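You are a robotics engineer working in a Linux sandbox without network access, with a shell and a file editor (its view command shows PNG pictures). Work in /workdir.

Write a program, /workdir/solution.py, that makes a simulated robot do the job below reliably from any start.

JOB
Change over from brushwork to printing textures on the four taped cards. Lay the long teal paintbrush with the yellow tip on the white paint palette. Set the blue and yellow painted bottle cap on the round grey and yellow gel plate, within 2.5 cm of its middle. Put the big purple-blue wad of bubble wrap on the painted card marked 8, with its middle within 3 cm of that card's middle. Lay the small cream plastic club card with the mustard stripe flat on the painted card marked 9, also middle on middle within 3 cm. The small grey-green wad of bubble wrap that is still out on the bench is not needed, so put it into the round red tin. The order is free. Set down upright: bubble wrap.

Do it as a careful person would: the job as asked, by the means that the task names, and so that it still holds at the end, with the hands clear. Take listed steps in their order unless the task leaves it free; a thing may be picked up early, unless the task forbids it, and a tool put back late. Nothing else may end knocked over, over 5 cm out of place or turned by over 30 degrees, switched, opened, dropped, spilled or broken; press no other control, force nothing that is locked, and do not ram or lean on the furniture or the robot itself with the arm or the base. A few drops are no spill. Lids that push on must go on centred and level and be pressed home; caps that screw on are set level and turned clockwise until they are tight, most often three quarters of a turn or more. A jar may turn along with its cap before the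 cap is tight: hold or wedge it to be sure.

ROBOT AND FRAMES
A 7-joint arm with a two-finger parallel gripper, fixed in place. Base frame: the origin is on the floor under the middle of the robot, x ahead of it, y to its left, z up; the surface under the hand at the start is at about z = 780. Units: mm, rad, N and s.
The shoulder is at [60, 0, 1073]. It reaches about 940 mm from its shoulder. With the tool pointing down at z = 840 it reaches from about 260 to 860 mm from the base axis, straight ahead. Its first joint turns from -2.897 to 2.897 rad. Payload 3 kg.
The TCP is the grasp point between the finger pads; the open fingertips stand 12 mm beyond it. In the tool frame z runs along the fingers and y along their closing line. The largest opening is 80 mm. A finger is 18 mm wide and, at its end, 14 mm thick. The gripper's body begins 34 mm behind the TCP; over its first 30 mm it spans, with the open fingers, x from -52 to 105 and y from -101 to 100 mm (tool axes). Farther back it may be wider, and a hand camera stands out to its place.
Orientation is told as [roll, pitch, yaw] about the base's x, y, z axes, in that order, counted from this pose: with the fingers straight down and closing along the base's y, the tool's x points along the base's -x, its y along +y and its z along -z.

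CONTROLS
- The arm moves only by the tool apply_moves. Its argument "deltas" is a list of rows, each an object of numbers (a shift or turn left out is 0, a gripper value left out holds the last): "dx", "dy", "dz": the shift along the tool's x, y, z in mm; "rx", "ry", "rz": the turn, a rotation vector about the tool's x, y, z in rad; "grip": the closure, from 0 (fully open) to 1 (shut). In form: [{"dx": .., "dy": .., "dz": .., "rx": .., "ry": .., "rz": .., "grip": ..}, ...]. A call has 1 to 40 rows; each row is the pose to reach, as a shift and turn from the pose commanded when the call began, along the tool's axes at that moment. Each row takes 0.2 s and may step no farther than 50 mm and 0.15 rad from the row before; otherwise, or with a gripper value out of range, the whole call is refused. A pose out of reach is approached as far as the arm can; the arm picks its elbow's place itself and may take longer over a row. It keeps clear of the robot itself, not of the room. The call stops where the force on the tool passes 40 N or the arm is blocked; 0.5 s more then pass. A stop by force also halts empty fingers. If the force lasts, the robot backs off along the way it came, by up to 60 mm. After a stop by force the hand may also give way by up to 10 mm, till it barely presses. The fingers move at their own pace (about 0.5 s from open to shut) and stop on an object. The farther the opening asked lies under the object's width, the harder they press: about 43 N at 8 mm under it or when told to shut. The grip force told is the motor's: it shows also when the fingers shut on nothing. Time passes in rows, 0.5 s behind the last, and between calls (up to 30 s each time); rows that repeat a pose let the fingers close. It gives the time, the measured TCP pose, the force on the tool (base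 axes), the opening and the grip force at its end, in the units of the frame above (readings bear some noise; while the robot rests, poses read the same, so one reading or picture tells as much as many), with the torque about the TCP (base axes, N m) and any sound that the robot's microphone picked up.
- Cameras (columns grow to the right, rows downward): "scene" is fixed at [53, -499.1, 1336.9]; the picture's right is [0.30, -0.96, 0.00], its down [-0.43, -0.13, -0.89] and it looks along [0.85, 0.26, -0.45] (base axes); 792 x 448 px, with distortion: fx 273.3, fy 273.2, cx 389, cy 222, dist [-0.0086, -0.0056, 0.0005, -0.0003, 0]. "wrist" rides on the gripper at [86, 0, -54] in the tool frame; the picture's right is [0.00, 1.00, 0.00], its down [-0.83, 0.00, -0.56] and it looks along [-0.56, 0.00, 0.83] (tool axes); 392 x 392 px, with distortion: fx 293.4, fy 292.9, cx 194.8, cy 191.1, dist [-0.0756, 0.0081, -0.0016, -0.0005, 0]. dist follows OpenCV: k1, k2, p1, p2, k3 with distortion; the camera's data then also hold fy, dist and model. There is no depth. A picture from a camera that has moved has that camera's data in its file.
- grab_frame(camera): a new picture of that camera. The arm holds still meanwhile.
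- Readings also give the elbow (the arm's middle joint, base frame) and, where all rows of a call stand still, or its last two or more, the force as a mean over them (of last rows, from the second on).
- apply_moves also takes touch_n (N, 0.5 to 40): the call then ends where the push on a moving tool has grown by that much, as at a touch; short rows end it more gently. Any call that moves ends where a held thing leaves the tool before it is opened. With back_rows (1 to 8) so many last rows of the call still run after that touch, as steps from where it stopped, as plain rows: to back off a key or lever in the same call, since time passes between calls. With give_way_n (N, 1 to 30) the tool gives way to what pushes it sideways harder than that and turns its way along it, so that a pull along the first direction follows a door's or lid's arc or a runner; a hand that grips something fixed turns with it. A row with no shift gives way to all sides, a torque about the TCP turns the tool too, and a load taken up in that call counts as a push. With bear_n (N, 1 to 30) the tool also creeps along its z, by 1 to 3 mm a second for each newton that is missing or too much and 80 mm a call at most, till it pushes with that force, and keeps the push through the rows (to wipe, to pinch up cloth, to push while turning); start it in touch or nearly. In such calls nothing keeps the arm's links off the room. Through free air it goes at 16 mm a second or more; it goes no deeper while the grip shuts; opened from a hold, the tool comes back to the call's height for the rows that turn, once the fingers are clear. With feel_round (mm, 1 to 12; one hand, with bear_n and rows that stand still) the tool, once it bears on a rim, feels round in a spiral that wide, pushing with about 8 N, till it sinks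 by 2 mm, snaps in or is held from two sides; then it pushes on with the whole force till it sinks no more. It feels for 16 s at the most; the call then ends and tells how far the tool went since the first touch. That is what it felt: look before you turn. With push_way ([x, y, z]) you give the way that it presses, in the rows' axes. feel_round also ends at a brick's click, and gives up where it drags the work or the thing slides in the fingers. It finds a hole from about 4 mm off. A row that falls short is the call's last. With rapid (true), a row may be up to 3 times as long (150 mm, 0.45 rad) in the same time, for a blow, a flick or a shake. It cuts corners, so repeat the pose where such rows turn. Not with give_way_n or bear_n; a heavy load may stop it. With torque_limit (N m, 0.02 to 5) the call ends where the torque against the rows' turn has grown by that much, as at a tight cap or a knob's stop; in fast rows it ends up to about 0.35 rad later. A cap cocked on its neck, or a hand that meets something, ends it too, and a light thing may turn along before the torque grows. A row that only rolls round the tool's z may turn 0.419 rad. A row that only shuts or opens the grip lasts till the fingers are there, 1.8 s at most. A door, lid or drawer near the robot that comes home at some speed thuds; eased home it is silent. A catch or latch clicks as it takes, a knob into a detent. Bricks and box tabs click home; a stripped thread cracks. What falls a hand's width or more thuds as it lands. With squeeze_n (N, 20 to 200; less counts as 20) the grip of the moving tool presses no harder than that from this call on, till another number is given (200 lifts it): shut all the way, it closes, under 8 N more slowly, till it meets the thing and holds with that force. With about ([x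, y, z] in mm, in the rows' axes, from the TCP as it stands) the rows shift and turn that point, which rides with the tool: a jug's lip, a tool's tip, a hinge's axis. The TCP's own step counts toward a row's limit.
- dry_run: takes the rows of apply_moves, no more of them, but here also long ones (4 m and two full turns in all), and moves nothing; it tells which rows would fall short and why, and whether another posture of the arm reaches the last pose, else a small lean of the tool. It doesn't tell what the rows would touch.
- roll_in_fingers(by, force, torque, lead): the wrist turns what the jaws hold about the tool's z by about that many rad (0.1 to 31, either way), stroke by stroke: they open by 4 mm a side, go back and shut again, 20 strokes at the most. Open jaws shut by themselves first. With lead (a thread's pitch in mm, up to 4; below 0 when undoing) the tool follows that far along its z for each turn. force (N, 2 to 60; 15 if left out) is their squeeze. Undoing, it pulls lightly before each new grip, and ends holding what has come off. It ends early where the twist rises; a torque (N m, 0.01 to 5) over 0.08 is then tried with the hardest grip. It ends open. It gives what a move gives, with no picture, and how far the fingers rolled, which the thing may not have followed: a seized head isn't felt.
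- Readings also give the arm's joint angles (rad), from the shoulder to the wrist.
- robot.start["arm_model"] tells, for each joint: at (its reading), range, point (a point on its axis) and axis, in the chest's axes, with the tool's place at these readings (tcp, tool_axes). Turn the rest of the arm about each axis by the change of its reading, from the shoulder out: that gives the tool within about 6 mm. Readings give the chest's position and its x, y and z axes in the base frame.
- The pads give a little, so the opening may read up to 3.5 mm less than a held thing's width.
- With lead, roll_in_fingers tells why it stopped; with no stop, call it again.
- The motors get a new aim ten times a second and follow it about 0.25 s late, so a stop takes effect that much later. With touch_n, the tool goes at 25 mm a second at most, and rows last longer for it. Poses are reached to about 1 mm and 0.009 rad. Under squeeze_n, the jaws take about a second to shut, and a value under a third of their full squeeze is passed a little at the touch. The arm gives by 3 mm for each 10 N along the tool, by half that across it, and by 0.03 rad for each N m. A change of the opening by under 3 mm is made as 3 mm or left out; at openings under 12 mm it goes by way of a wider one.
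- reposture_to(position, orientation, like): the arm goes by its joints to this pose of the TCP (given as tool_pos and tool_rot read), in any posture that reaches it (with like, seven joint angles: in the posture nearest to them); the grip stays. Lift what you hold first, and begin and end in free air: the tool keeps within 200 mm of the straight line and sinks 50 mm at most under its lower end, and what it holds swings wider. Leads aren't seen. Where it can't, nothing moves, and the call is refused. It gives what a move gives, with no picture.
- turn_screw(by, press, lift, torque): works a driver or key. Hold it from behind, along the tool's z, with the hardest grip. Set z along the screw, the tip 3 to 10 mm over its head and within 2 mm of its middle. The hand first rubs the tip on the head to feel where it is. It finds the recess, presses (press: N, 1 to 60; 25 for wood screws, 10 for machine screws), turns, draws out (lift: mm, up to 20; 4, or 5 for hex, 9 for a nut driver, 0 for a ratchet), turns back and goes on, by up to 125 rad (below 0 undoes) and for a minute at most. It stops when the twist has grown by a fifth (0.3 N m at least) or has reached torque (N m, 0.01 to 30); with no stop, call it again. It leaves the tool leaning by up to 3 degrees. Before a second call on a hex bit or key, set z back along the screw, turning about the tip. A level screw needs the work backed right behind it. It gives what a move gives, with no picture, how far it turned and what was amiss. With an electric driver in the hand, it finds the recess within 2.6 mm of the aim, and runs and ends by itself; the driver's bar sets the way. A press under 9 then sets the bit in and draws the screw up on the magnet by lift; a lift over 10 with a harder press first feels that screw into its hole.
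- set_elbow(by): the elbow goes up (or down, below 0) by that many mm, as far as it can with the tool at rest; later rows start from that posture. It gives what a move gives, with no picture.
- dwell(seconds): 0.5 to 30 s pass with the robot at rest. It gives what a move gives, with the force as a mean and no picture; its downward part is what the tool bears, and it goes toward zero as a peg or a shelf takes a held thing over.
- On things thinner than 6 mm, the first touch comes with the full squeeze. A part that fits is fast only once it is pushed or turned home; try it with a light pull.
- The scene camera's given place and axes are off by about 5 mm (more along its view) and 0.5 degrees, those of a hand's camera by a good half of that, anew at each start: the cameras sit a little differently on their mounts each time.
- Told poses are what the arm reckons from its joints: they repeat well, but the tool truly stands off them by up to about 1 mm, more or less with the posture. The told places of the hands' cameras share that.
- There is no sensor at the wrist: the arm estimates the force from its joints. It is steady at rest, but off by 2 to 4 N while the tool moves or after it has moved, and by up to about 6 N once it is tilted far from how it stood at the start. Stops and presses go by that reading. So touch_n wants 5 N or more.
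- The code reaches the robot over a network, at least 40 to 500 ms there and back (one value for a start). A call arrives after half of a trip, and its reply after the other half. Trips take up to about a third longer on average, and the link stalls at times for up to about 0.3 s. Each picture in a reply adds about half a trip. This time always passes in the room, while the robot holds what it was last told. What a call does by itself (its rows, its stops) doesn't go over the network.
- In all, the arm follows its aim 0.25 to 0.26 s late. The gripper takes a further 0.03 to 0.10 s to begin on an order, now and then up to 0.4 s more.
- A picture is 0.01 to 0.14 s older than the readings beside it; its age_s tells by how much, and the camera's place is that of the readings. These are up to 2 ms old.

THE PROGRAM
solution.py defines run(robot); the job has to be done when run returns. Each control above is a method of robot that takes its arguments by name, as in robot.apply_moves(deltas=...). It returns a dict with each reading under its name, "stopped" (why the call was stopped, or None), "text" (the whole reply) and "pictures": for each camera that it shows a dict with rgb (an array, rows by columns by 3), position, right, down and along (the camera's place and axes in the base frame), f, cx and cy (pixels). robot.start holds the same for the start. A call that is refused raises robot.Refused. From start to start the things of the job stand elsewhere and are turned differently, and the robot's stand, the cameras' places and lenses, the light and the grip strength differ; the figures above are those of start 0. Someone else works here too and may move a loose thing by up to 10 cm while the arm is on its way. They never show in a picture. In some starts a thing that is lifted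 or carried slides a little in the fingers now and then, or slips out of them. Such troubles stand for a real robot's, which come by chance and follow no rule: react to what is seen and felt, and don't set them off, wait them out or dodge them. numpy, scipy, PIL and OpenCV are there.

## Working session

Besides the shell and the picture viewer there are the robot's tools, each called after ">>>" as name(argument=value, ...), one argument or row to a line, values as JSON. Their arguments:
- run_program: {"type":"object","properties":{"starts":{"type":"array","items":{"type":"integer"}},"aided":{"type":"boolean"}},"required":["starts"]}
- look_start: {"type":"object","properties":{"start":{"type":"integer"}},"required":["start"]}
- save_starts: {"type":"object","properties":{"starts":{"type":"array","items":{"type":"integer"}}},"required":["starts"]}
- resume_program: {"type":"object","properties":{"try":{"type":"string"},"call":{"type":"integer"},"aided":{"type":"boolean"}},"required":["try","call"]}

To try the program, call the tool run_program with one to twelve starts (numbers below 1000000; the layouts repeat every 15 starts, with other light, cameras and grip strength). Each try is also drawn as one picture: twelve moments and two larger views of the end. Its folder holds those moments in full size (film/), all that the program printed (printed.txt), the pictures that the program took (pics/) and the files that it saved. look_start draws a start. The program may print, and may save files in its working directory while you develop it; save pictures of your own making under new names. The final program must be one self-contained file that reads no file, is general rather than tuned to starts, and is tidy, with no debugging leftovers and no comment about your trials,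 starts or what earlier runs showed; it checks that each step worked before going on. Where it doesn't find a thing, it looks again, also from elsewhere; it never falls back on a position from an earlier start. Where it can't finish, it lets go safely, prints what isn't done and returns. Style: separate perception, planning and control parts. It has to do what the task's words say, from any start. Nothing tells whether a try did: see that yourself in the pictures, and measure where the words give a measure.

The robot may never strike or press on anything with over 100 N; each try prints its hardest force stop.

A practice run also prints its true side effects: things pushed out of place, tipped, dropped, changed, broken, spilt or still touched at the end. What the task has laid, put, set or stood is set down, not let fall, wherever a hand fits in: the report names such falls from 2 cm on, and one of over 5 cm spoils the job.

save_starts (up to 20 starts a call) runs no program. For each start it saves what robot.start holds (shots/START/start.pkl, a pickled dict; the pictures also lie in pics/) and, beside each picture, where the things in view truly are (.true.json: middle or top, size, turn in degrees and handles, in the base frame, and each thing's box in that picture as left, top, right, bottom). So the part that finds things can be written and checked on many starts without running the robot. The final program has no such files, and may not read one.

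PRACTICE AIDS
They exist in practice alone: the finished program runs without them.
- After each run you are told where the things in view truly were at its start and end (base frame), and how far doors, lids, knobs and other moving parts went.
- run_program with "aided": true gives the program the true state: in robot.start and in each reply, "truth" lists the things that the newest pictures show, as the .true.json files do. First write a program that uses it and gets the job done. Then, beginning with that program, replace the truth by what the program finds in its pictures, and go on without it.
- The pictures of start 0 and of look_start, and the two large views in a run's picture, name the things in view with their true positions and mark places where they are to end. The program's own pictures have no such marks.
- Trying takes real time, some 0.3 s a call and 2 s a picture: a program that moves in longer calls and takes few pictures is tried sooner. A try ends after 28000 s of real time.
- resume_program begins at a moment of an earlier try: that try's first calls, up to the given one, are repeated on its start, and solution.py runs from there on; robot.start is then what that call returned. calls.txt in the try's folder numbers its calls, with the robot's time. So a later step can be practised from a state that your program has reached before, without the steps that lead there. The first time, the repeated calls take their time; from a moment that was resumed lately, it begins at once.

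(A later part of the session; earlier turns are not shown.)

```bash
cd /workdir; cat src/d_plan.py src/e_arm.py
```

```text
# ======================================================================== planning

STRETCHED_ELBOW = 0.5
LOWEST_TRAVEL, HIGHEST_TRAVEL = 170.0, 250.0
HAND_BOXES = (((-19, 19), (-101, 101), (-55, -34)), ((-28, 28), (-102, 102), (-112, -55)),
              ((-52, -28), (-18, 18), (-85, -44)), ((72, 113), (-16, 16), (-85, -45)),
              ((25, 75), (-8, 8), (-100, -68)), ((0, 70), (-70, 0), (-140, -104)),
              ((-45, 45), (-45, 45), (-200, -104)))


class Kinematics:
    """Forward and inverse kinematics from the arm model that the robot reports."""

    def __init__(self, start):
        model = start["arm_model"]
        chest, axes = np.array(start["chest position"]), np.array(start["chest axes"]).T
        self.zero = np.array(model["at"])
        self.low, self.high = np.array(model["range"]).T
        self.points = chest + np.array(model["point"]) @ axes.T
        self.axes = unit(np.array(model["axis"]) @ axes.T)
        self.tcp = chest + axes @ np.array(model["tcp"])
        self.tool = Rotation.from_matrix(axes @ np.array(model["tool_axes"]).T).as_matrix()
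        self.shoulder = self.points[1]

    def forward(self, joints):
        """Tool places and turns, and the joints' points and axes, for rows of joint angles."""
        turn = np.tile(np.eye(3), (len(joints), 1, 1))
        shift = np.zeros((len(joints), 3))
        points, axes = [], []
        for point, axis, angle in zip(self.points, self.axes, (joints - self.zero).T):
            points.append(turn @ point + shift)
            axes.append(turn @ axis)
            turn = turn @ Rotation.from_rotvec(np.outer(angle, axis)).as_matrix()
            shift = points[-1] - turn @ point
        return turn @ self.tcp + shift, turn @ self.tool, np.stack(points, 1), np.stack(axes, 1)

    def natural(self, places, turns):
        """Elbow-up postures that face the given poses."""
        bearing = np.arctan2(places[:, 1] - self.shoulder[1], places[:, 0] - self.shoulder[0])
        roll = bearing - np.arctan2(-turns[:, 0, 1], turns[:, 1, 1])
        middle = (self.low[6] + self.high[6]) / 2
        joints = np.tile([0.0, 0.3, 0.0, 2.0, 0.0, 1.0, 0.0], (len(places), 1))
        joints[:, 0], joints[:, 6] = bearing, middle + wrapped(roll - middle)
        return joints

    def inverse(self, places, turns, seeds=None):
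        """Joint angles for many poses, and the room (rad) they leave; the room is -1 out of reach."""
        joints = self.natural(places, turns) if seeds is None else seeds.copy()
        for step in range(60):
            at, facing, points, axes = self.forward(joints)
            twist = Rotation.from_matrix(turns @ facing.transpose(0, 2, 1)).as_rotvec()
            error = np.hstack([(places - at) / 400, twist])
            jacobian = np.concatenate([np.cross(axes, at[:, None] - points) / 400, axes], 2)
            solver = jacobian @ np.linalg.inv(jacobian.transpose(0, 2, 1) @ jacobian + 2e-4 * np.eye(6))
            wish = (np.maximum(self.low + 0.35 - joints, 0) - np.maximum(joints - self.high + 0.35, 0))
            wish[:, 2] -= 0.15 * joints[:, 2]
            wish *= 0.5 * (step < 45)
            error_left = error - np.einsum("nji,nj->ni", jacobian, wish)
            change = wish + np.einsum("nji,ni->nj", solver, error_left)
            change *= np.minimum(1, 0.3 / (np.abs(change).max(1, keepdims=True) + 1e-9))
            joints = np.clip(joints + change, self.low, self.high)
            joints[:, 3] = np.maximum(joints[:, 3], STRETCHED_ELBOW)
        room = np.minimum(joints - self.low, self.high - joints).min(1)
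        room = np.minimum(room, joints[:, 3] - STRETCHED_ELBOW)
        return joints, np.where(np.abs(error).max(1) < 0.002, room, -1.0)

    def postures(self, poses, seeds=None):
        return self.inverse(np.array([pose.place for pose in poses]), np.array([pose.turn for pose in poses]), seeds)

    def drawn_in(self, joints):
        """The pose and posture with the hand high and near the robot, and the first and last joint as given."""
        posture = np.array([joints[0], -0.2, 0.0, 2.27, 0.0, 1.07, joints[6]])
        places, turns = self.forward(posture[None])[:2]
        return Pose(places[0], turns[0]), posture


def overhead(kinematics, pose, level):
    """The pose and posture over a pose from which the arm can travel, as high as it reaches well."""
    poses = [pose.at_height(max(pose.place[2], level + z)) for z in np.linspace(HIGHEST_TRAVEL, LOWEST_TRAVEL, 5)]
    postures, room = kinematics.postures(poses)
    choice = np.minimum(room, 0.2).argmax()
    return poses[choice], postures[choice]


def viewpoint(kinematics, joints, target, distance, slant=0.0, yaws=ALL_ROUND):
    """A pose in easy reach from which the hand camera looks at the target, leaning by about slant."""
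    options = list(itertools.product(yaws, np.radians(np.arange(0, 50, 8))))
    turns = [hand_turn(yaw, CAMERA_TILT - lean) for yaw, lean in options]
    poses = [Pose(target - turn @ (distance * CAMERA_AXES[:, 2] + CAMERA_PLACE), turn) for turn in turns]
    postures, room = kinematics.postures(poses)
    cost = (np.abs(np.array(options)[:, 1] - slant) + 0.06 * np.abs(postures - joints).max(1)
            + 3 * np.maximum(0.35 - room, 0))
    return poses[cost.argmin()]


def box_points(boxes, spacing):
    """Points on the faces of boxes."""
    points = []
    for box in boxes:
        ticks = [np.linspace(low, high, int((high - low) / spacing) + 2) for low, high in box]
        lattice = np.array(list(itertools.product(*ticks)))
        points.append(lattice[(np.isclose(lattice[..., None], box)).any((1, 2))])
    return np.vstack(points)


def finger_points(opening):
    inner = opening / 2
    one = box_points((((-9, 9), (inner, inner + FINGER_THICKNESS), (-6, FINGERTIP)),
                      ((-10, 10), (inner, inner + 26), (-34, -6))), 6)
    return np.vstack([one, one * [1, -1, 1]])


class Surroundings:
    """The distance to the bench, and to what stands on it near a place."""

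    def __init__(self, grid, level, edge, points, things):
        self.grid, self.level, self.edge = grid, level, edge
        tops = np.full(grid.shape, level)
        cells = np.round(grid.cell(points)).astype(int)
        inside = ((cells >= 0) & (cells < grid.shape)).all(1)
        np.maximum.at(tops, tuple(cells[inside].T), points[inside, 2])
        for thing in things:
            beyond = thing.beyond(grid.places())
            covered = np.abs(beyond + 2) < 3 if thing.kind is TIN else beyond < 1
            tops[covered] = np.maximum(tops[covered], thing.top[2])
        solid = level + grid.step * np.arange(80) < tops[..., None]
        solid[0, 0, 0] = True
        self.gaps = (ndimage.distance_transform_edt(~solid) - ndimage.distance_transform_edt(solid)) * grid.step

    def gap(self, points):
        cells = np.concatenate([self.grid.cell(points), (points[..., 2:] - self.level) / self.grid.step], -1)
        return ndimage.map_coordinates(self.gaps, np.moveaxis(cells, -1, 0), order=1, mode="nearest")

    def headroom(self, points):
        """How far points are over the bench's top; three times as far before its edge is as good."""
        return np.maximum(points[..., 2] - self.level, (self.edge - points[..., 0]) / 3)


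@dataclass
class Option:
    """One way to take or to put a thing. Two options go together when they have the same hold."""
    poses: list
    hold: float
    cost: float = 0.0
    safety: float = 0.0

    @property
    def merit(self):
        return np.sqrt(self.safety) - self.cost


def feasible(options, kinematics, surroundings, opening):
    """The options that can be done, with their safety: 1 with ample room for hand, fingers and joints."""
    places = np.array([[pose.place for pose in option.poses] for option in options])
    turns = np.array([[pose.turn for pose in option.poses] for option in options])

    def spread(points):
        return np.einsum("nkij,pj->nkpi", turns, points) + places[:, :, None]

    body, fingers = spread(box_points(HAND_BOXES, 14)), spread(finger_points(opening))
    finger_room = (surroundings.gap(fingers) + 3) / 15
    tips = fingers[..., 2] < surroundings.level + 22
    margins = [(surroundings.gap(body).min((1, 2)) - 3) / 22,
               (surroundings.headroom(body).min((1, 2)) - 1) / 3,
               np.where(tips, np.maximum(finger_room, 0.1 + finger_room / 10), finger_room).min((1, 2))]
    safety = np.minimum(np.min(margins, 0), 1)
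    above = places[:, -1] * [1, 1, 0] + (surroundings.level + LOWEST_TRAVEL) * UP
    stages = [(places[:, stage], turns[:, stage]) for stage in {0, places.shape[1] // 2}]
    for place, turn in stages + [(above, turns[:, -1])]:
        hopeful = safety > 0
        if hopeful.any():
            room = kinematics.inverse(place[hopeful], turn[hopeful])[1]
            safety[hopeful] = np.minimum(safety[hopeful], np.where(room > 0.04, 0.4 + 2.5 * room, 0))
    for option, value in zip(options, safety):
        option.safety = value
    return [option for option in options if option.safety > 0]


def best(options):
    if not options:
        raise Trouble("there is no room for the hand")
    return max(options, key=lambda option: option.merit)


def best_pair(takes, puts):
    """The take and the put with one hold of which the worse is best."""
    holds = {option.hold for option in takes} & {option.hold for option in puts}
    if not holds:
        raise Trouble("there is no room for the hand")
    pairs = [[best([option for option in options if option.hold == hold]) for options in (takes, puts)]
             for hold in sorted(holds)]
    return max(pairs, key=lambda pair: 3 * min(pair[0].merit, pair[1].merit) + pair[0].merit + pair[1].merit)


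def fingertips_on(place, turn):
    """The pose over a place in which the lowest corner of the fingertips is level with it."""
    return Pose(place + (9 * abs(turn[2, 0]) - FINGERTIP * turn[2, 2]) * UP, turn)


def spots_around(middle, radii):
    """The middle and rings of places round it, each with its distance from the middle."""
    rings = [(middle + radius * level_way(heading), radius) for radius in radii for heading in ALL_ROUND[::4]]
    return [(middle, 0)] + rings


def leaning_hand(edge, outward, lean, side, opening, depth):
    """The hand leans outward, and a card's edge lies on its lower pad, depth up from the tip."""
    along = -outward * np.sin(lean) - UP * np.cos(lean)
    lower = outward * np.cos(lean) - UP * np.sin(lean)
    turn = np.column_stack([np.cross(side * lower, along), side * lower, along])
    return Pose(edge + (depth - FINGERTIP) * along - opening / 2 * lower, turn)


def pitches(low, high):
    return np.radians(np.arange(low, high + 1, 8))


def pinches(place, yaws, tilts, cost=0.0):
    """Options with the fingertips just over the surface at a place."""
    return [Option([fingertips_on(place + 2 * UP, hand_turn(yaw, pitch))], pitch, cost + 0.3 * abs(pitch))
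            for yaw, pitch in itertools.product(yaws, tilts)]


def clasps(place, tilts, cost=0.0, yaws=ALL_ROUND):
    """Options with the TCP at a place."""
    return [Option([Pose(place, hand_turn(yaw, pitch))], pitch, cost + 0.5 * abs(pitch))
            for yaw, pitch in itertools.product(yaws, tilts)]


WEDGE_LEAN = np.radians(28)
WEDGE_OPENING = 22.5
RAISING_STAGES = 7
PERCH = 16.0
CARD_DEPTH = 16.0
SLIDE_OPENING = 24.0


def wedge_poses(card, outward, side, push=0.0, perch=PERCH):
    """The way to take a card by its faces: feeling for the bench, round its end, and up about its far end.

    Beside a card on a perch the lower finger finds the bench; at the bench's edge it feels on the card itself.
    """
    length = card.kind.length
    end = card.foot + perch * UP + (length / 2 - push) * outward
    wedged = leaning_hand(end, outward, WEDGE_LEAN, side, WEDGE_OPENING, 10.0)
    poses = [wedged.shifted((8 + push) * outward), wedged]
    if not perch:
        probe = wedged.shifted((PERCH + card.kind.height) * UP - 62 * outward)
        poses[:0] = [probe, probe.shifted(5 * UP), poses[0].shifted((PERCH + 6) * UP)]
    for height in np.linspace(perch + 3, 77, RAISING_STAGES):
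        inward = max(length - np.sqrt(length ** 2 - height ** 2) - 9, -1.0)
        poses.append(wedged.shifted((height - perch) * UP - inward * outward))
    return poses


def laying_poses(middle, outward, side, depth=CARD_DEPTH):
    """The way to lay a card: far end down, near end lowered on the lower pad, and out from under it."""
    length = CLUB_CARD.length
    far_end = middle - (length / 2 - 9) * outward

    def stage(slope, lean, opening, depth):
        edge = far_end + length * (outward * np.cos(np.radians(slope)) + UP * np.sin(np.radians(slope)))
        return leaning_hand(edge, outward, np.radians(lean), side, opening, depth)

    poses = [stage(50, 40, 0, depth)]
    poses += [stage(slope, np.interp(slope, [13, 42], [30, 40]), SLIDE_OPENING, np.interp(slope, [13, 42], [10, depth]))
              for slope in (42, 34, 26, 19, 13)]
    return poses + [poses[-1].shifted(20 * outward)]


LANE = 110.0
OVER_THE_EDGE = np.array([-1.0, 0.0, 0.0])
TURN_PER_SLIDE = 0.01
PRESS_OPENING = 16.0


def berths(wood, kinematics, pose_at):
    """Places on the bench's edge with a clear lane to them, at which the arm easily takes a pose."""
    places = wood.grid.points(wood.level)
    lane = np.abs(places[:, 0, 0] - wood.edge - LANE / 2) < LANE / 2
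    spots = [np.array([wood.edge, *place[1:]]) for place in places[0, wood.room[lane].min(0) > 65][::4]]
    if spots:
        room = [kinematics.postures([pose_at(spot).shifted(z * UP) for spot in spots])[1] for z in (0, LOWEST_TRAVEL)]
        spots = list(itertools.compress(spots, np.min(room, 0) > 0.35))
    if not spots:
        raise Trouble("there is no free place at the bench's edge")
    return spots


def way_towards(wood, start, goals, reach):
    """The place, at most reach from the start, on the way to a goal that keeps best to the bare wood."""
    room = np.minimum(wood.room, wood.grid.places()[..., 0] - wood.edge)
    effort, totals = 1 + (np.maximum(60 - room, 0) / 10) ** 2, np.full(room.shape, np.inf)
    for goal in goals:
        totals[wood.grid.nearest(goal)] = 0
    for _ in range(sum(room.shape)):
        straight = ndimage.minimum_filter(totals, footprint=ndimage.generate_binary_structure(2, 1))
        totals = np.min([totals, straight + effort, ndimage.minimum_filter(totals, 3) + np.sqrt(2) * effort], 0)
    cell, around = wood.grid.nearest(start), np.pad(totals, 1, constant_values=np.inf)
    while totals[cell] > 0 and apart(wood.grid.place(cell), start) < reach:
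        step = np.unravel_index(around[cell[0]:cell[0] + 3, cell[1]:cell[1] + 3].argmin(), (3, 3))
        cell = tuple(np.add(cell, step) - 1)
    return np.append(wood.grid.place(cell), start[2])


def askew(card, way):
    """The least turn that lays a card's length along a way."""
    return wrapped(2 * (np.arctan2(way[1], way[0]) - card.heading)) / 2


def overhangs(card, edge):
    """Whether a card lies lengthwise over the bench's edge, far enough to get a finger under it."""
    return card.foot[0] < edge + 26 and abs(askew(card, OVER_THE_EDGE)) < 0.4


def edge_pose(spot):
    """The hand's pose round the end of a card that overhangs the bench's edge at a spot."""
    return leaning_hand(spot + 30 * OVER_THE_EDGE, OVER_THE_EDGE, WEDGE_LEAN, 1, WEDGE_OPENING, 10.0)


def next_slide(card, wood, spots, reach):
    """The shift and turn that bring a card nearer to lying lengthwise over the edge at one of the spots."""
    inside, turn = card.foot[0] - wood.edge, askew(card, OVER_THE_EDGE)
    if inside < LANE + 25 and min(abs(spot[1] - card.foot[1]) for spot in spots) < 25:
        shift = (inside - (12 if abs(turn) < 0.2 + 0.005 * inside else LANE + 50)) * OVER_THE_EDGE
    else:
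        shift = way_towards(wood, card.foot, [spot - LANE * OVER_THE_EDGE for spot in spots], reach) - card.foot
        turn = askew(card, shift)
    most = TURN_PER_SLIDE * np.linalg.norm(shift)
    return shift, np.clip(turn, -most, most)


def slides(place, shift, turn):
    """Options with the fingertips pressing on a place, which they shift and turn."""
    return [Option([fingertips_on(place + part * shift, hand_turn(yaw + part * turn, pitch)) for part in (0, 0.5, 1)],
                   pitch, abs(pitch)) for yaw, pitch in itertools.product(ALL_ROUND, pitches(-16, 40))]


def tipping_pose(spot):
    """The hand lies before a spot on the bench's edge, with its fingers over the top and pointing a little up."""
    return Pose(spot + 13 * UP - 21 * OVER_THE_EDGE, hand_turn(np.pi, np.radians(100)))

# ======================================================================== control


class Dropped(Trouble):
    """The held thing has left the fingers."""


class Refusal(Trouble):
    """The robot would not make a move."""


class Arm:
    """Moves the robot and keeps its newest readings."""

    def __init__(self, robot):
        self.robot, self.readings = robot, robot.start
        self.kinematics = Kinematics(robot.start)
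        self.level = ROUGH_LEVEL
        self.loaded, self.refused = False, []

    @property
    def pose(self):
        return Pose(np.array(self.readings["tool_pos"], float), hand_turn(*self.readings["tool_rot"][::-1]))

    @property
    def joints(self):
        return np.array(self.readings["joint angles"], float)

    @property
    def opening(self):
        return self.readings["width"]

    def call(self, control, **arguments):
        """Runs a control and tells whether it ended at a touch; other stops are troubles."""
        try:
            self.readings = control(**arguments)
        except self.robot.Refused as refusal:
            raise Refusal(f"a move was refused: {refusal}") from None
        stop = self.readings["stopped"] or ""
        if "left the tool" in stop and self.loaded:
            self.loaded = False
            raise Dropped("it slipped out of the fingers")
        if not stop or "left the tool" in stop:
            return False
        if "touch_n" in arguments and ("as much as was asked" in stop or "passed its limit" in stop):
            return True
        raise Trouble(f"the arm was stopped: {stop}")

    def row(self, pose):
        now = self.pose
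        shift = now.turn.T @ (pose.place - now.place)
        twist = Rotation.from_matrix(now.turn.T @ pose.turn).as_rotvec()
        return dict(zip(("dx", "dy", "dz", "rx", "ry", "rz"), map(float, (*shift, *twist))))

    def follow(self, *poses, step=40.0, **options):
        """Goes through the poses in straight steps, and tells whether a touch ended the way."""
        way, last = [], self.pose
        for pose in poses:
            shift, twist = pose.place - last.place, Rotation.from_matrix(last.turn.T @ pose.turn).as_rotvec()
            count = int(max(np.linalg.norm(shift) / step, np.linalg.norm(twist) / 0.13)) + 1
            way += [Pose(last.place + part * shift, last.turn @ Rotation.from_rotvec(part * twist).as_matrix())
                    for part in np.arange(1, count + 1) / count]
            last = pose
        return any(self.call(self.robot.apply_moves, deltas=[self.row(pose) for pose in way[first:first + 40]],
                             **options) for first in range(0, len(way), 40))

    def shift(self, shift, **options):
        return self.follow(self.pose.shifted(shift), **options)

    def feel_down(self, pose, beyond, force=6.0):
        """Goes straight down to the pose and up to beyond past it; tells how far over it a touch came."""
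        touched = (self.follow(pose.shifted(8 * UP), step=5, touch_n=force + 2)
                   or self.follow(pose.shifted(-beyond * UP), step=0.8, touch_n=force))
        return self.pose.place[2] - pose.place[2] if touched else None

    def draw(self, poses, force):
        """Presses down at the first pose, and keeps the pressure along the rest."""
        down = (self.pose.turn.T @ -UP).tolist()
        self.follow(poses[0], poses[0], *poses, step=8, bear_n=force, push_way=down)

    def open_to(self, opening, **options):
        closure = float(np.clip(1 - opening / WIDE_OPEN, 0, 1))
        self.call(self.robot.apply_moves, deltas=[{"grip": closure}] * 2, **options)

    def shut(self, force):
        self.open_to(0.0, squeeze_n=force)

    def let_go(self, opening):
        self.loaded = False
        self.open_to(opening)

    def rise(self):
        above = overhead(self.kinematics, self.pose, self.level)[0]
        if above.place[2] > self.pose.place[2] + 5:
            self.follow(above, step=25 if self.loaded else 45)

    def swing(self, pose, posture):
        """Goes by the joints to a pose in free air; with the arm drawn in if the robot finds no direct way."""
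        try:
            self.reposture(pose, posture)
        except Refusal:
            self.refused.append(pose)
            for joints in (self.joints, posture):
                self.reposture(*self.kinematics.drawn_in(joints))
            self.reposture(pose, posture)
            self.refused.pop()

    def reposture(self, pose, posture):
        angles = Rotation.from_matrix(pose.turn @ TOOL_DOWN).as_euler("xyz")
        self.call(self.robot.reposture_to, position=pose.place.tolist(), orientation=angles.tolist(),
                  like=posture.tolist())

    def travel(self, pose):
        """Goes up, over everything on the bench and straight down to the pose."""
        above, posture = overhead(self.kinematics, pose, self.level)
        self.rise()
        self.swing(above, posture)
        if above.place[2] > pose.place[2]:
            self.follow(pose, step=25 if self.loaded else 40)

    def picture(self):
        return View(self.robot.grab_frame(camera="wrist")["pictures"]["wrist"], self.opening)
```

```bash
cd /workdir; sed -n 1,290p src/f_job.py
```

```text
# ======================================================================== the job

SURVEY_SPOTS = np.array([(330, -220), (330, 40), (330, 300), (330, 550), (545, 480), (545, 250), (545, 20),
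                         (545, -210), (760, -130), (760, 110), (760, 350)])
SLANTED_SPOTS = np.array([(740, 250), (740, 0)])
LOOK_DISTANCE = 400.0
HOVER = 85.0
ROUNDS, ATTEMPTS = 3, 3
MISHAPS = (Trouble, ValueError, cv2.error)


class Scout:
    """Takes the hand camera where it is needed, and keeps what it has found."""

    def __init__(self, arm):
        self.arm, self.level = arm, ROUGH_LEVEL
        self.mount, self.gains, self.backdrop = np.zeros(6), np.ones(3, np.float32), None
        self.things, self.hints, self.points, self.doubted = {}, {}, np.zeros((0, 3)), []
        self.surveys = 0

    def view(self):
        view = self.arm.picture().correct(self.mount)
        view.gains = self.gains
        return view

    def aim(self, spot, slant=0.0, yaws=ALL_ROUND):
        target = np.array([spot[0], spot[1], self.level])
        self.arm.travel(viewpoint(self.arm.kinematics, self.arm.joints, target, LOOK_DISTANCE, slant, yaws))

    def find(self, kind, look, middle, reach):
        last = self.things.get(kind)
        if kind in WADS:
            return find_wad(kind, look, middle, reach, last, self.backdrop, self.things.get(TIN))
        return find_flat(kind, look, middle, reach, last, self.backdrop)

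    def note(self, kind, thing):
        """Keeps a sighting of a thing, or that it was not seen."""
        self.things.pop(kind, None)
        self.hints.pop(kind, None)
        if thing:
            self.things[kind], self.hints[kind] = thing, thing.foot
        return thing

    def expect(self, kind, place):
        """Keeps where to look first for a thing that the hand has moved."""
        self.note(kind, None)
        self.hints[kind] = place

    def survey(self, kinds):
        """Looks over the whole bench, each time from other places, and notes where the things are."""
        offset = 70 * level_way(2.4 * self.surveys)[:2] * (self.surveys > 0)
        self.surveys += 1
        views = []
        for spots, slant in ((SURVEY_SPOTS, 0.0), (SLANTED_SPOTS, 0.6)):
            for spot in spots:
                self.aim(spot + offset, slant)
                views.append(self.view())
        look = Look(views, self.level) if self.backdrop else self.learn(views)
        for kind in sorted(kinds, key=lambda kind: kind in WADS):
            self.note(kind, self.find(kind, look, BENCH_MIDDLE + 5 * UP, BENCH_REACH))
        return look

    def learn(self, views):
        """Takes the camera's mount and colours, and the bench's level and looks, from the first survey."""
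        self.mount, self.level = calibrate(views)
        self.arm.level, self.gains = self.level, white_balance(views)
        for view in views:
            view.gains = self.gains
        self.backdrop = Backdrop(Look(views, self.level))
        return self.backdrop.look

    def scan(self, spot, slant=0.0):
        """A picture from over the spot, and four from round that place."""
        self.aim(spot, slant)
        middle, views = self.arm.pose, [self.view()]
        for heading in np.radians([45, 135, 225, 315]):
            self.arm.follow(middle.shifted(52 * level_way(heading)))
            views.append(self.view())
        return Look(views, self.level)

    def locate(self, kind):
        """Finds a thing from close by, and gives it with the pictures of its surroundings."""
        for slant in (0.0, 0.0, 0.3, 0.0):
            if kind not in self.hints:
                self.survey([kind])
            if kind in self.hints:
                spot = self.hints[kind]
                look = self.scan(spot, slant)
                thing = self.note(kind, self.find(kind, look, spot, 170))
                if thing and apart(thing.foot, spot) < 45:
                    return thing, look
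        raise Trouble(f"the {kind.name} was not found")

    def sees(self, thing, look):
        """Whether a look shows the thing as it stood."""
        fresh = self.find(thing.kind, look, thing.foot, 60)
        return (fresh is not None and apart(fresh.foot, thing.foot) < IN_PLACE
                and (fresh.toppled, fresh.upturned) == (thing.toppled, thing.upturned))

    def confirm(self, thing):
        """Raises if a thing seems to have been moved, unless that doubt has proved groundless before."""
        groundless = any(old.kind is thing.kind and apart(old.foot, thing.foot) < 4 for old in self.doubted)
        view = self.view()
        if not groundless and view.shows(thing.foot[None], 30)[0] and not self.sees(thing, Look([view], self.level)):
            self.doubted.append(thing)
            raise Trouble(f"the {thing.kind.name} is no longer seen where it stood")

    def surroundings(self, place, look, ignored, clutter=np.zeros((0, 3))):
        """What stands round a place, from the pictures and from what is known."""
        kept = ~look.views[0].shows(self.points, 45) & (self.points[:, 2] > self.level + 30)
        self.points = np.vstack([self.points[kept], raised_points(look.views, self.level)])
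        for thing in self.things.values():
            if thing.kind is not TIN:
                on_it = (thing.beyond(self.points) < 12) & (self.points[:, 2] < thing.top[2] + 14)
                self.points = self.points[~on_it]
        known = [thing for thing in self.things.values() if thing.kind not in ignored]
        return Surroundings(Grid.around(place, 240, 3.0), self.level, self.backdrop.edge,
                            np.vstack([self.points, clutter]), known)

    def bare_wood(self, thing):
        """Where the bench is free for a thing, from a new survey."""
        others = [other for other in self.things.values() if other.kind is not thing.kind]
        return BareWood(self.survey([]), self.backdrop.edge, thing, others)


class Task:
    """Moves one thing to its goal."""
    kind = goal_kind = None
    opening = release = WIDE_OPEN
    tolerance = 0.0
    most_mends = 4

    def __init__(self, arm, scout):
        self.arm, self.scout = arm, scout
        self.missed, self.has_fallen = [], False
        self.trouble = "it was not begun"

    def work(self):
        """Tries till the thing is seen in its place, or the attempts are used up."""
        for _ in range(ATTEMPTS):
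            try:
                self.attempt()
                self.trouble = None
                return
            except MISHAPS as trouble:
                self.trouble = str(trouble)
                print(f"{self.kind.name}: {trouble}")

    def recheck(self):
        """Looks whether a finished step still holds."""
        try:
            if not self.is_done(self.scout.locate(self.kind)[0], self.scout.things[self.goal_kind]):
                raise Trouble("it is no longer in its place")
        except MISHAPS as trouble:
            self.trouble = str(trouble)

    def is_done(self, thing, goal):
        return apart(thing.foot, goal.foot) < self.tolerance and not self.has_fallen

    def attempt(self):
        goal, look = self.scout.locate(self.goal_kind)
        puts = self.feasible(*self.puts(goal, look), self.release)
        thing, look = self.ready(goal)
        if self.is_done(thing, goal):
            return
        takes = self.feasible(*self.takes(thing, look), self.opening)
        self.carry(thing, takes, puts, goal.top, goal if self.goal_kind is TIN else None)
        thing, look = self.scout.locate(self.kind)
        if not (self.is_done(thing, goal) and self.scout.sees(goal, look)):
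            raise Trouble("it does not lie as it should")

    def ready(self, goal):
        """Finds the thing and sees to it that it can be taken."""
        for _ in range(self.most_mends):
            thing, look = self.scout.locate(self.kind)
            if self.is_done(thing, goal) or not self.mend(thing, look, goal):
                return thing, look
        raise Trouble("it could not be brought to lie so that it can be taken")

    def mend(self, thing, look, goal):
        """Does one step towards righting a thing that has fallen badly; tells whether there was need."""
        return False

    def feasible(self, options, surroundings, opening):
        options = [option for option in options if not any(map(option.poses[0].resembles, self.arm.refused))]
        return options and feasible(options, self.arm.kinematics, surroundings, opening)

    def carry(self, thing, takes, puts, place, tin=None):
        """Takes the thing and puts it at a place, rather not by a grip that has missed before."""
        for take in takes:
            take.cost += 0.4 * sum(abs(closing @ take.poses[0].turn[:, 1]) > 0.9 for closing in self.missed)
        take, put = best_pair(takes, puts)
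        try:
            self.fetch(thing, take)
            self.arm.travel(overhead(self.arm.kinematics, put.poses[0], self.scout.level)[0])
            if tin and rim_shift(tin, self.scout.view()) > IN_PLACE:
                raise Trouble("the tin has been moved")
            self.arm.follow(put.poses[0].shifted(HOVER * UP), step=25)
            self.put(put.poses)
            self.scout.expect(self.kind, place)
            self.has_fallen = False
        except Dropped:
            self.scout.expect(self.kind, self.arm.pose.at_height(self.scout.level).place)
            self.has_fallen = True
            raise
        finally:
            self.clear_hand(take)

    def fetch(self, thing, take):
        self.arm.travel(take.poses[0].shifted(HOVER * UP))
        self.scout.confirm(thing)
        self.arm.open_to(self.opening)
        self.missed.append(take.poses[0].turn[:, 1])
        self.take(take.poses)
        self.missed.clear()

    def clear_hand(self, take):
        """Sets down what is still held where it was taken, and lifts the open hand away."""
        if self.arm.loaded:
            with contextlib.suppress(Trouble):
                self.arm.travel(take.poses[0].shifted(HOVER * UP))
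            with contextlib.suppress(Trouble):
                self.arm.feel_down(self.arm.pose.at_height(take.poses[0].place[2]), 3)
        self.arm.let_go(max(self.arm.opening, self.release))
        self.arm.rise()
        self.arm.open_to(WIDE_OPEN)

    def lift(self):
        self.arm.loaded = True
        self.arm.shift(60 * UP, step=12)

    def leave(self):
        self.arm.let_go(self.release)
        self.arm.shift(70 * UP, step=14)


class PinchTask(Task):
    """A low, rigid thing is taken with the fingertips just over the surface."""

    def takes(self, thing, look):
        clutter = self.scout.backdrop.clutter(look, thing)
        return self.grips(thing), self.scout.surroundings(thing.foot, look, [self.kind], clutter)

    def puts(self, goal, look):
        return self.rests(goal), self.scout.surroundings(goal.foot, look, [self.kind, self.goal_kind])

    def take(self, poses):
        touch = self.arm.feel_down(poses[0], 8)
        if touch is not None and touch > 3:
            raise Trouble("the fingers did not come down beside it")
        self.arm.shift(2 * UP)
        self.arm.shut(25)
        if abs(self.arm.opening - self.kind.width + 1.5) > 3.5:
            self.arm.open_to(self.opening)
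            raise Trouble("the fingers did not close on it")
        self.lift()

    def put(self, poses):
        if self.arm.feel_down(poses[0], 8) is None:
            raise Trouble("nothing bears it")
        self.arm.shift(0.8 * UP)
        self.leave()


class BrushTask(PinchTask):
    kind, goal_kind, opening, release, tolerance = BRUSH, PALETTE, 32.0, 17.0, 35.0

    def grips(self, brush):
        return pinches(brush.foot, brush.heading + np.array([0, np.pi]), pitches(-16, 16))

    def rests(self, palette):
        return [option for askew in (0, 0.2, -0.2) for option in
                pinches(palette.top, palette.heading + askew + np.array([0, np.pi]), pitches(-16, 16), abs(askew))]


class CapTask(PinchTask):
    kind, goal_kind, opening, release, tolerance = CAP, GEL_PLATE, 45.0, 41.0, 21.0
    tilts, tipping_tilt = np.radians([-24, -16, -8, 0, 8, 16, 24, 30, 36, 41]), np.radians(-27)

    def is_done(self, cap, plate):
        return super().is_done(cap, plate) and not cap.upturned

    def mend(self, cap, look, plate):
        if cap.upturned:
            self.turn_over(cap, look)
        return cap.upturned

    def turn_over(self, cap, look):
```

```bash
cd /workdir; sed -n 290,560p src/f_job.py; cat dev/aid.py; cat dev/x9.py; cat dev/xlib.py
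```

```text
    def turn_over(self, cap, look):
        """Swings the cap past upright at the bench's edge; one that the leaning hand can't get at is only moved."""
        grips, here = self.takes(cap, look)
        spots = berths(self.scout.bare_wood(cap), self.arm.kinematics, tipping_pose)
        spot = min(spots, key=lambda spot: apart(spot, cap.foot))
        takes = self.feasible(pinches(cap.foot, ALL_ROUND, [self.tipping_tilt]), here, self.opening)
        if takes:
            self.carry(cap, takes, [Option([tipping_pose(spot)], self.tipping_tilt)], spot - 25 * OVER_THE_EDGE)
        else:
            place = spot - LANE * OVER_THE_EDGE
            there = self.scout.surroundings(place, self.scout.scan(place), [self.kind])
            puts = self.feasible(self.grips(replace(cap, foot=place)), there, self.release)
            self.carry(cap, self.feasible(grips, here, self.opening), puts, place)

    def grips(self, cap):
        return pinches(cap.foot, ALL_ROUND, self.tilts)

    def rests(self, plate):
        return [option for spot, off in spots_around(plate.top, [9, 15])
                for option in pinches(spot, ALL_ROUND, self.tilts, (off / 25) ** 2)]


class WadTask(Task):
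    """A soft wad is clasped over its middle with an upright hand, so that it stays upright."""
    grip_height = lying_grip_height = 0.0

    def is_done(self, wad, goal):
        return super().is_done(wad, goal) and not wad.toppled

    def takes(self, wad, look):
        options = clasps(wad.foot + self.grip_height * UP, pitches(-16, 16))
        return options, self.scout.surroundings(wad.foot, look, [self.kind])

    def mend(self, wad, look, goal):
        if wad.toppled:
            self.stand_up(wad, look, self.standing_place(goal))
        return wad.toppled

    def stand_up(self, wad, look, place):
        """Stands a toppled wad up at a place; one that the leaning hand can't get at is only turned."""
        here = self.scout.surroundings(wad.foot, look, [self.kind])
        there = self.scout.surroundings(place, self.scout.scan(place), [self.kind])
        takes = self.feasible(self.tip_grips(wad), here, self.opening)
        puts = [Option([Pose(place + self.grip_height * UP, hand_turn(yaw, pitch))], 0, 2 * (pitch + 0.7))
                for yaw in ALL_ROUND for pitch in pitches(-40, -32)]
        if not takes:
            grips = [grip for heading in ALL_ROUND for grip in self.tip_grips(Thing(self.kind, place, heading))]
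            handy = best(self.feasible(grips, there, self.opening)).poses[0].turn[:, 2]
            takes = self.feasible(self.waist_grips(wad), here, self.opening)
            puts = self.waist_grips(Thing(self.kind, place, np.arctan2(-handy[1], -handy[0])))
        self.carry(wad, takes, self.feasible(puts, there, self.release), place)

    def tip_grips(self, wad):
        """The hand leans over a toppled wad's tip, so that it can swing through a right angle."""
        place = (wad.foot + (self.grip_height - self.kind.height / 2) * level_way(wad.heading)
                 + self.lying_grip_height * UP)
        return [Option([Pose(place, hand_turn(wad.heading, pitch))], 0, 2 * (1 - pitch))
                for pitch in np.radians([44, 49, 54])]

    def waist_grips(self, wad):
        place = wad.foot + self.lying_grip_height * UP
        return [Option([Pose(place, hand_turn(wad.heading + turn))], turn) for turn in (0, np.pi)]

    def take(self, poses):
        if self.arm.follow(poses[0], step=5, touch_n=6):
            raise Trouble("the fingers came down on it")
        for _ in range(6):
            before = self.arm.opening
            self.arm.shut(20)
            if before - self.arm.opening < 1:
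                break
        if self.arm.opening < 5:
            self.arm.open_to(self.opening)
            raise Trouble("the fingers did not close on it")
        self.lift()

    def put(self, poses):
        self.arm.feel_down(poses[0], 1.5, force=5)
        self.leave()


class BigWadTask(WadTask):
    kind, goal_kind, tolerance = BIG_WAD, CARD_8, 24.0
    grip_height, lying_grip_height = 53.0, 25.0

    def puts(self, card, look):
        options = [option for spot, off in spots_around(card.top, [10])
                   for option in clasps(spot + self.grip_height * UP, pitches(-16, 16), off / 40)]
        return options, self.scout.surroundings(card.foot, look, [self.kind, self.goal_kind])

    def standing_place(self, card):
        return card.top


class SmallWadTask(WadTask):
    kind, goal_kind, opening, release, tolerance = SMALL_WAD, TIN, 64.0, 46.0, 62.0
    grip_height, lying_grip_height = 52.0, 18.0
    stood_at = None

    def is_done(self, wad, tin):
        return apart(wad.foot, tin.foot) < self.tolerance

    def takes(self, wad, look):
        self.stood_at = wad.foot
        return super().takes(wad, look)

    def puts(self, tin, look):
        surroundings = self.scout.surroundings(tin.foot, look, [self.kind], tin_contents(look, tin))
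        options = []
        for spot, off in spots_around(tin.foot + 2 * UP, [12, 24]):
            crowding = max(0.0, 36 - surroundings.gap(spot + np.outer([30, 50, 65], UP)).min()) / 20
            options += clasps(spot + (self.grip_height + 2) * UP, pitches(-16, 16), crowding)
        return options, surroundings

    def standing_place(self, tin):
        return self.scout.things[self.kind].foot if self.stood_at is None else self.stood_at


class CardTask(Task):
    """The club card is taken by its faces, with a leaning hand, and let down on the lower pad.

    For that it has to overhang a perch; if it lies flat, it is first slid part way over the bench's edge.
    """
    kind, goal_kind, opening, release, tolerance = CLUB_CARD, CARD_9, WEDGE_OPENING, SLIDE_OPENING, 24.0
    most_mends = 20
    support = wood = last_slide = None

    def is_done(self, card, goal):
        return super().is_done(card, goal) and card.foot[2] < goal.foot[2] + 6

    def ready(self, goal):
        self.wood = self.last_slide = None
        return super().ready(goal)

    def mend(self, card, look, goal):
        self.check_slide(card)
        self.scout.aim(card.foot, np.radians(48), card.heading + np.radians([-90, 90]))
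        view, level, self.support = self.scout.view(), self.scout.level, None
        card = with_height(card, look.views[0], view, level)
        slope = find_slope(card, view)
        if np.linalg.norm(slope) > 0.15:
            self.slide_down(card, look, slope)
        elif card.foot[2] > level + 7.5:
            self.support = find_support(card, view, level)
            return False
        elif overhangs(card, self.scout.backdrop.edge):
            return False
        else:
            self.slide_on(card, look, goal)
        return True

    def check_slide(self, card):
        if self.last_slide:
            start, shift = self.last_slide
            if (card.foot - start) @ shift < 0.25 * shift @ shift and np.linalg.norm(shift) > 10:
                raise Trouble("it does not slide")

    def slide_down(self, card, look, slope):
        """Draws a leaning card by its low end off what it leans on."""
        low_end = card.foot[:2] - turned(np.clip(slope * 200, [-34, -18], [34, 18]), card.heading)
        self.slide(card, look, low_end, np.append(-50 * turned(unit(slope), card.heading), 0), 0.0)

    def slide_on(self, card, look, goal):
        """Slides a flat card towards the bench's edge, or to the goal's middle if it is inside the goal's tapes."""
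        reach = 18 if self.scout.backdrop.is_mat(card.foot) else 90
        if goal.beyond(card.foot) < 0:
            way = (goal.foot - card.foot) * [1, 1, 0]
            shift, turn, self.has_fallen = way * reach / max(np.linalg.norm(way), reach), 0.0, False
        else:
            self.wood = self.wood or self.scout.bare_wood(card)
            shift, turn = next_slide(card, self.wood, berths(self.wood, self.arm.kinematics, edge_pose), reach)
        self.slide(card, look, card.foot[:2], shift, turn)

    def slide(self, card, look, spot, shift, turn):
        """Presses on the card at a spot, and draws it along."""
        arm, level = self.arm, self.scout.level
        surroundings = self.scout.surroundings(card.foot, look, [self.kind])
        poses = best(self.feasible(slides(np.append(spot, level + 2), shift, turn), surroundings, PRESS_OPENING)).poses
        try:
            arm.travel(poses[0].shifted(HOVER * UP))
            arm.open_to(PRESS_OPENING)
            touch = arm.feel_down(poses[0], 8)
            if touch is None or touch > 8:
                raise Trouble("the fingers did not come down on it")
            arm.draw([pose.shifted(touch * UP) for pose in poses], 8)
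            self.scout.expect(self.kind, np.append((card.foot + 0.9 * shift)[:2], level))
            self.last_slide = card.foot, shift
        finally:
            arm.rise()
            arm.open_to(WIDE_OPEN)

    def takes(self, card, look):
        """On a perch, the end that overhangs least is best; the other must first be pushed in."""
        options, card = [], replace(card, foot=np.append(card.foot[:2], self.scout.level))
        for end, side in itertools.product((1, -1), repeat=2):
            outward, hold = end * level_way(card.heading), -side if card.upturned else side
            if self.support is not None:
                push = float(np.clip(-end * self.support * 1.7, 0, 22))
                options.append(Option(wedge_poses(card, outward, side, push), hold, push / 30))
            elif outward @ OVER_THE_EDGE > 0:
                options.append(Option(wedge_poses(card, outward, side, perch=0), hold))
        return options, self.scout.surroundings(card.foot, look, [self.kind])

    def puts(self, card, look):
        options = [Option(laying_poses(card.top, level_way(card.heading + turn), side), side, 0.6 * abs(np.sin(turn)))
                   for turn in ALL_ROUND for side in (1, -1)]
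        return options, self.scout.surroundings(card.foot, look, [self.kind, self.goal_kind])

    def take(self, poses):
        arm = self.arm
        touch = arm.feel_down(poses[0], 6, force=5)
        if touch is None or abs(touch) > 5:
            raise Trouble("the lower finger did not come down on the bench")
        poses = [pose.shifted((touch + 0.3) * UP) for pose in poses]
        arm.follow(*poses[1:-RAISING_STAGES - 1], step=8)
        arm.follow(poses[-RAISING_STAGES - 1], step=2)
        arm.shut(20)
        arm.follow(*poses[-RAISING_STAGES:], step=4)
        arm.shift(-3 * UP)
        arm.open_to(12)
        along, across = arm.pose.turn[:, 2], arm.pose.turn[:, 1]
        arm.shift(9 * along + 6 * np.sign(across[2]) * across, step=3)
        arm.shut(20)
        self.lift()

    def put(self, poses):
        arm = self.arm
        if arm.feel_down(poses[0], 10, force=5) is None:
            arm.loaded = False
            raise Dropped("there was no card in the fingers")
        arm.shift(0.5 * UP)
        arm.let_go(self.release)
        arm.follow(*poses[1:], step=4)
        arm.shift(60 * UP, step=15)


def run(robot):
    arm = Arm(robot)
    scout = Scout(arm)
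    tasks = [task(arm, scout) for task in (SmallWadTask, BrushTask, BigWadTask, CapTask, CardTask)]
    with contextlib.suppress(*MISHAPS):
        scout.survey([kind for task in tasks for kind in (task.kind, task.goal_kind)])
    for _ in range(ROUNDS):
        for task in tasks:
            if task.trouble:
                task.work()
        for task in tasks:
            if not task.trouble:
                task.recheck()
        if not any(task.trouble for task in tasks):
            print("All five things were seen in their places.")
            return
    for task in tasks:
        if task.trouble:
            print(f"Not done: the {task.kind.name} to the {task.goal_kind.name}, since {task.trouble}.")

# ---------------- dev harness (not part of the final program)
import pickle, time, traceback
np.set_printoptions(suppress=True)
NAMES={BRUSH:'round paintbrush',CAP:'large painted bottle cap',BIG_WAD:'blue bubble wrap wad',SMALL_WAD:'green bubble wrap wad',CLUB_CARD:'plastic club card',PALETTE:'paint palette',GEL_PLATE:'round gel plate',TIN:'red scrap tin',CARD_8:'number 8 card',CARD_9:'number 9 card'}
TRUTH={}; SHOTS=[]; LOOKS=[]; _log=None
def log(*x):
    global _log
    if _log is None: _log=open('log.txt','w')
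    _log.write(' '.join(str(v) for v in x)+'\n'); _log.flush()
def tr(n):
    t=TRUTH.get(n,{}); return f"{n.split()[0]}{t.get('centre')} y{t.get('yaw')} t{t.get('tilt')}"
def true_thing(kind,T=None):
    t=(T or TRUTH).get(NAMES[kind])
    if not t: return None
    c=np.array(t.get('centre',t.get('top')),float)
    if t.get('foot_top_z'): c[2]=t['foot_top_z'][0]+(2 if kind is BRUSH else 0)
    return Thing(kind,c,np.radians(t['yaw']+(90 if kind is PALETTE else 0)))
class Proxy:
    def __init__(s,robot):
        s.r=robot; s.start=robot.start; s.Refused=robot.Refused; s.n=0; s.last=robot.start
        for t in robot.start.get('truth',[]) or []: TRUTH[t['name']]=t
    def __getattr__(s,name):
        f=getattr(s.r,name)
        def g(**k):
            s.n+=1
            try: o=f(**k)
            except s.Refused as e: log('!! REFUSED',name,e,np.round(k.get('position',0)),np.round(k.get('like',0),2),'from',s.last['tool_pos'],s.last['joint angles']); s.n-=1; raise
            for t in o.get('truth',[]) or []:
                old=TRUTH.get(t['name']); TRUTH[t['name']]=t
                if old and old.get('centre') and (np.abs(np.array(old['centre'])-t['centre']).max()>1.5 or abs((old.get('tilt') or 0)-(t.get('tilt') or 0))>2): log('      *',tr(t['name']),'was',old['centre'])
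            if name=='grab_frame':
                SHOTS.append(dict(pic=o['pictures'][k['camera']],w=s.last['width'],truth=dict(TRUTH),p=s.last['tool_pos'],rot=s.last['tool_rot'],call=s.n))
            else:
                s.last=o
                if o['tool_pos'][2]<1000 or o['stopped']: log(s.n,name[:5],o['tool_pos'],np.round(o['tool_rot'],2),'F',o['wrist_force'],'w',o['width'],o['finger_force'],{a:b for a,b in k.items() if a.endswith('_n')} or '',(o['stopped'] or '')[:60],[l for l in o['text'].split('\n') if 'sound' in l.lower() or 'heard' in l.lower()] or '')
            return o
        return g
_picture=Arm.picture
def picture(self):
    v=_picture(self); v.index=len(SHOTS)-1; return v
Arm.picture=picture
_find=Scout.find; MERITS=[]
_convincing=convincing
def convincing(matches,*a):
    MERITS[:]=sorted(matches,key=lambda m:-m[0]); return _convincing(matches,*a)
def find(self,kind,look,middle,reach):
    truth=true_thing(kind); t0=time.process_time()
    thing=_find(self,kind,look,middle,reach)
    at=lambda m:m[1].foot if isinstance(m[1],Thing) else m[1]
    top=MERITS[0][0] if MERITS else 0; riv=max([m[0] for m in MERITS if apart(at(m),at(MERITS[0]))>30],default=0)
    LOOKS.append(dict(kind=kind.name,views=[v.index for v in look.views],middle=np.array(middle),reach=reach,thing=thing and (thing.foot,thing.heading,thing.toppled),merit=top,rival=riv))
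    log('  find',kind.name,len(look.views),'m%.2f r%.2f'%(top,riv),thing and f'{thing.foot.round(1)} {np.degrees(wrapped(thing.heading)):.0f} {"TOPPLED" if thing.toppled else "UPTURNED" if thing.upturned else ""}','' if not truth else f'true {truth.foot} {np.degrees(wrapped(truth.heading)):.0f}', f'err {apart(thing.foot,truth.foot):.1f}' if thing and truth else '','t%.1f'%(time.process_time()-t0))
    return thing
Scout.find=find
_support=find_support
def find_support(*a):
    r=_support(*a); log('  support',r); return r
_calibrate=calibrate
def calibrate(views):
    r=_calibrate(views); log('calibrate',r[0].round(4),r[1]); return r
_best_pair=best_pair
def best_pair(takes,puts):
    log('  options',len(takes),len(puts)); r=_best_pair(takes,puts)
    for o in r: log('  plan',o.poses[0].place.round(),np.degrees(Rotation.from_matrix(o.poses[0].turn@TOOL_DOWN).as_euler('xyz')).round(),'safety %.2f cost %.2f'%(o.safety,o.cost))
    return r
_follow=Arm.follow
def follow(self,*a,**k):
    r=_follow(self,*a,**k)
    if WATCH and self.pose.place[2]<WATCH and (CARDING or self.loaded): self.picture()
    return r
Arm.follow=follow
CARDING=False
_attempt=Task.attempt
def attempt(self,*a,**k):
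    global CARDING
    CARDING=self.kind is CLUB_CARD
    log('==',self.kind.name,'cpu %.0f'%time.process_time()); return _attempt(self,*a,**k)
Task.attempt=attempt
_print=print
def print(*x): log('!!',*x); _print(*x)
_run=run
def run(robot):
    try: _run(Proxy(robot))
    except Exception: print(traceback.format_exc()[-900:])
    finally: pickle.dump(dict(shots=SHOTS,looks=LOOKS),open('rec.pkl','wb')); log('end cpu %.0f'%time.process_time())
def lay(arm,scout,task,rng):
    kind=task.kind; thing,look=scout.locate(kind); sur=scout.surroundings(thing.foot,look,[kind]); op=task.opening
    place=thing.foot+(56 if kind is BIG_WAD else 52)*UP
    pose=best(feasible(clasps(place,np.radians([-32])),arm.kinematics,sur,op)).poses[0]
    opts=feasible(clasps(thing.foot+(45 if kind is BIG_WAD else 30)*UP,np.radians([48])),arm.kinematics,sur,op); opts=[o for o in opts if o.safety>0.4] or opts
    put=opts[rng.integers(len(opts))].poses[0]
    arm.open_to(op); arm.travel(pose.shifted(HOVER*UP)); task.take([pose])
    arm.travel(put.shifted(HOVER*UP)); arm.feel_down(put,10,force=5); arm.let_go(op); arm.shift(70*UP,step=14); arm.open_to(80)
    show(kind); scout.expect(kind,thing.foot)
def tip_card(arm,scout):
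    c=T(CLUB_CARD); way=level_way(c.heading)
    pose=fingertips_on(np.array([*(c.foot-43*way-22*way)[:2],790.]),hand_turn(0,0))
    arm.open_to(16); arm.travel(pose.shifted(40*UP)); arm.follow(pose.shifted(0*UP),step=5); arm.follow(pose.shifted(22*way),step=2); arm.shift(50*UP); arm.open_to(80); show(CLUB_CARD)
def _run(robot):
    arm,scout=quick(robot); scout.survey(list(NAMES)); rng=np.random.default_rng(int(abs(robot.start['tool_pos'][0]*10+T(CAP).foot[1])))
    for cls in (SmallWadTask,BigWadTask):
        task=cls(arm,scout)
        if DO_WADS:
            try: lay(arm,scout,task,rng)
            except Trouble as e: print('lay failed',e); arm.let_go(80); arm.rise()
        task.work(); print('wad:',task.trouble); show(task.kind)
    if CARD=='lean': tip_card(arm,scout); scout.expect(CLUB_CARD,T(CLUB_CARD).foot*[1,1,0]+780*UP)
    if CARD=='mat':
        BrushTask(arm,scout).work()
        g=T(CARD_9).foot; spot=g+[-75+rng.uniform(-10,5),rng.uniform(-30,200),0]
        card_to(arm,scout,spot,np.pi/2+rng.uniform(-.5,.5),rng.random()<0.5); scout.expect(CLUB_CARD,spot)
    if CARD:
        task=CardTask(arm,scout); task.work(); print('card:',task.trouble); show(CLUB_CARD)

def print(*x): log("!!",*x)
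def quick(robot):
    arm=Arm(robot); scout=Scout(arm)
    for k in NAMES:
        if NAMES[k] in TRUTH: scout.note(k,true_thing(k))
    return arm,scout
def T(kind): return true_thing(kind)
def show(kind): t=TRUTH[NAMES[kind]]; print(kind.name,t['centre'],t['yaw'],t['tilt'])
def card_to(arm,scout,place,heading,flip=False):
    task=CardTask(arm,scout); card,look=scout.locate(CLUB_CARD); task.mend(card,look,None)
    take=best(task.feasible(*task.takes(card,look),task.opening)); task.fetch(card,take)
    poses=laying_poses(np.array(place,float),level_way(heading),take.hold*(-1 if flip else 1))
    arm.travel(poses[0].shifted(HOVER*UP)); task.put(poses); arm.open_to(80); show(CLUB_CARD)
```

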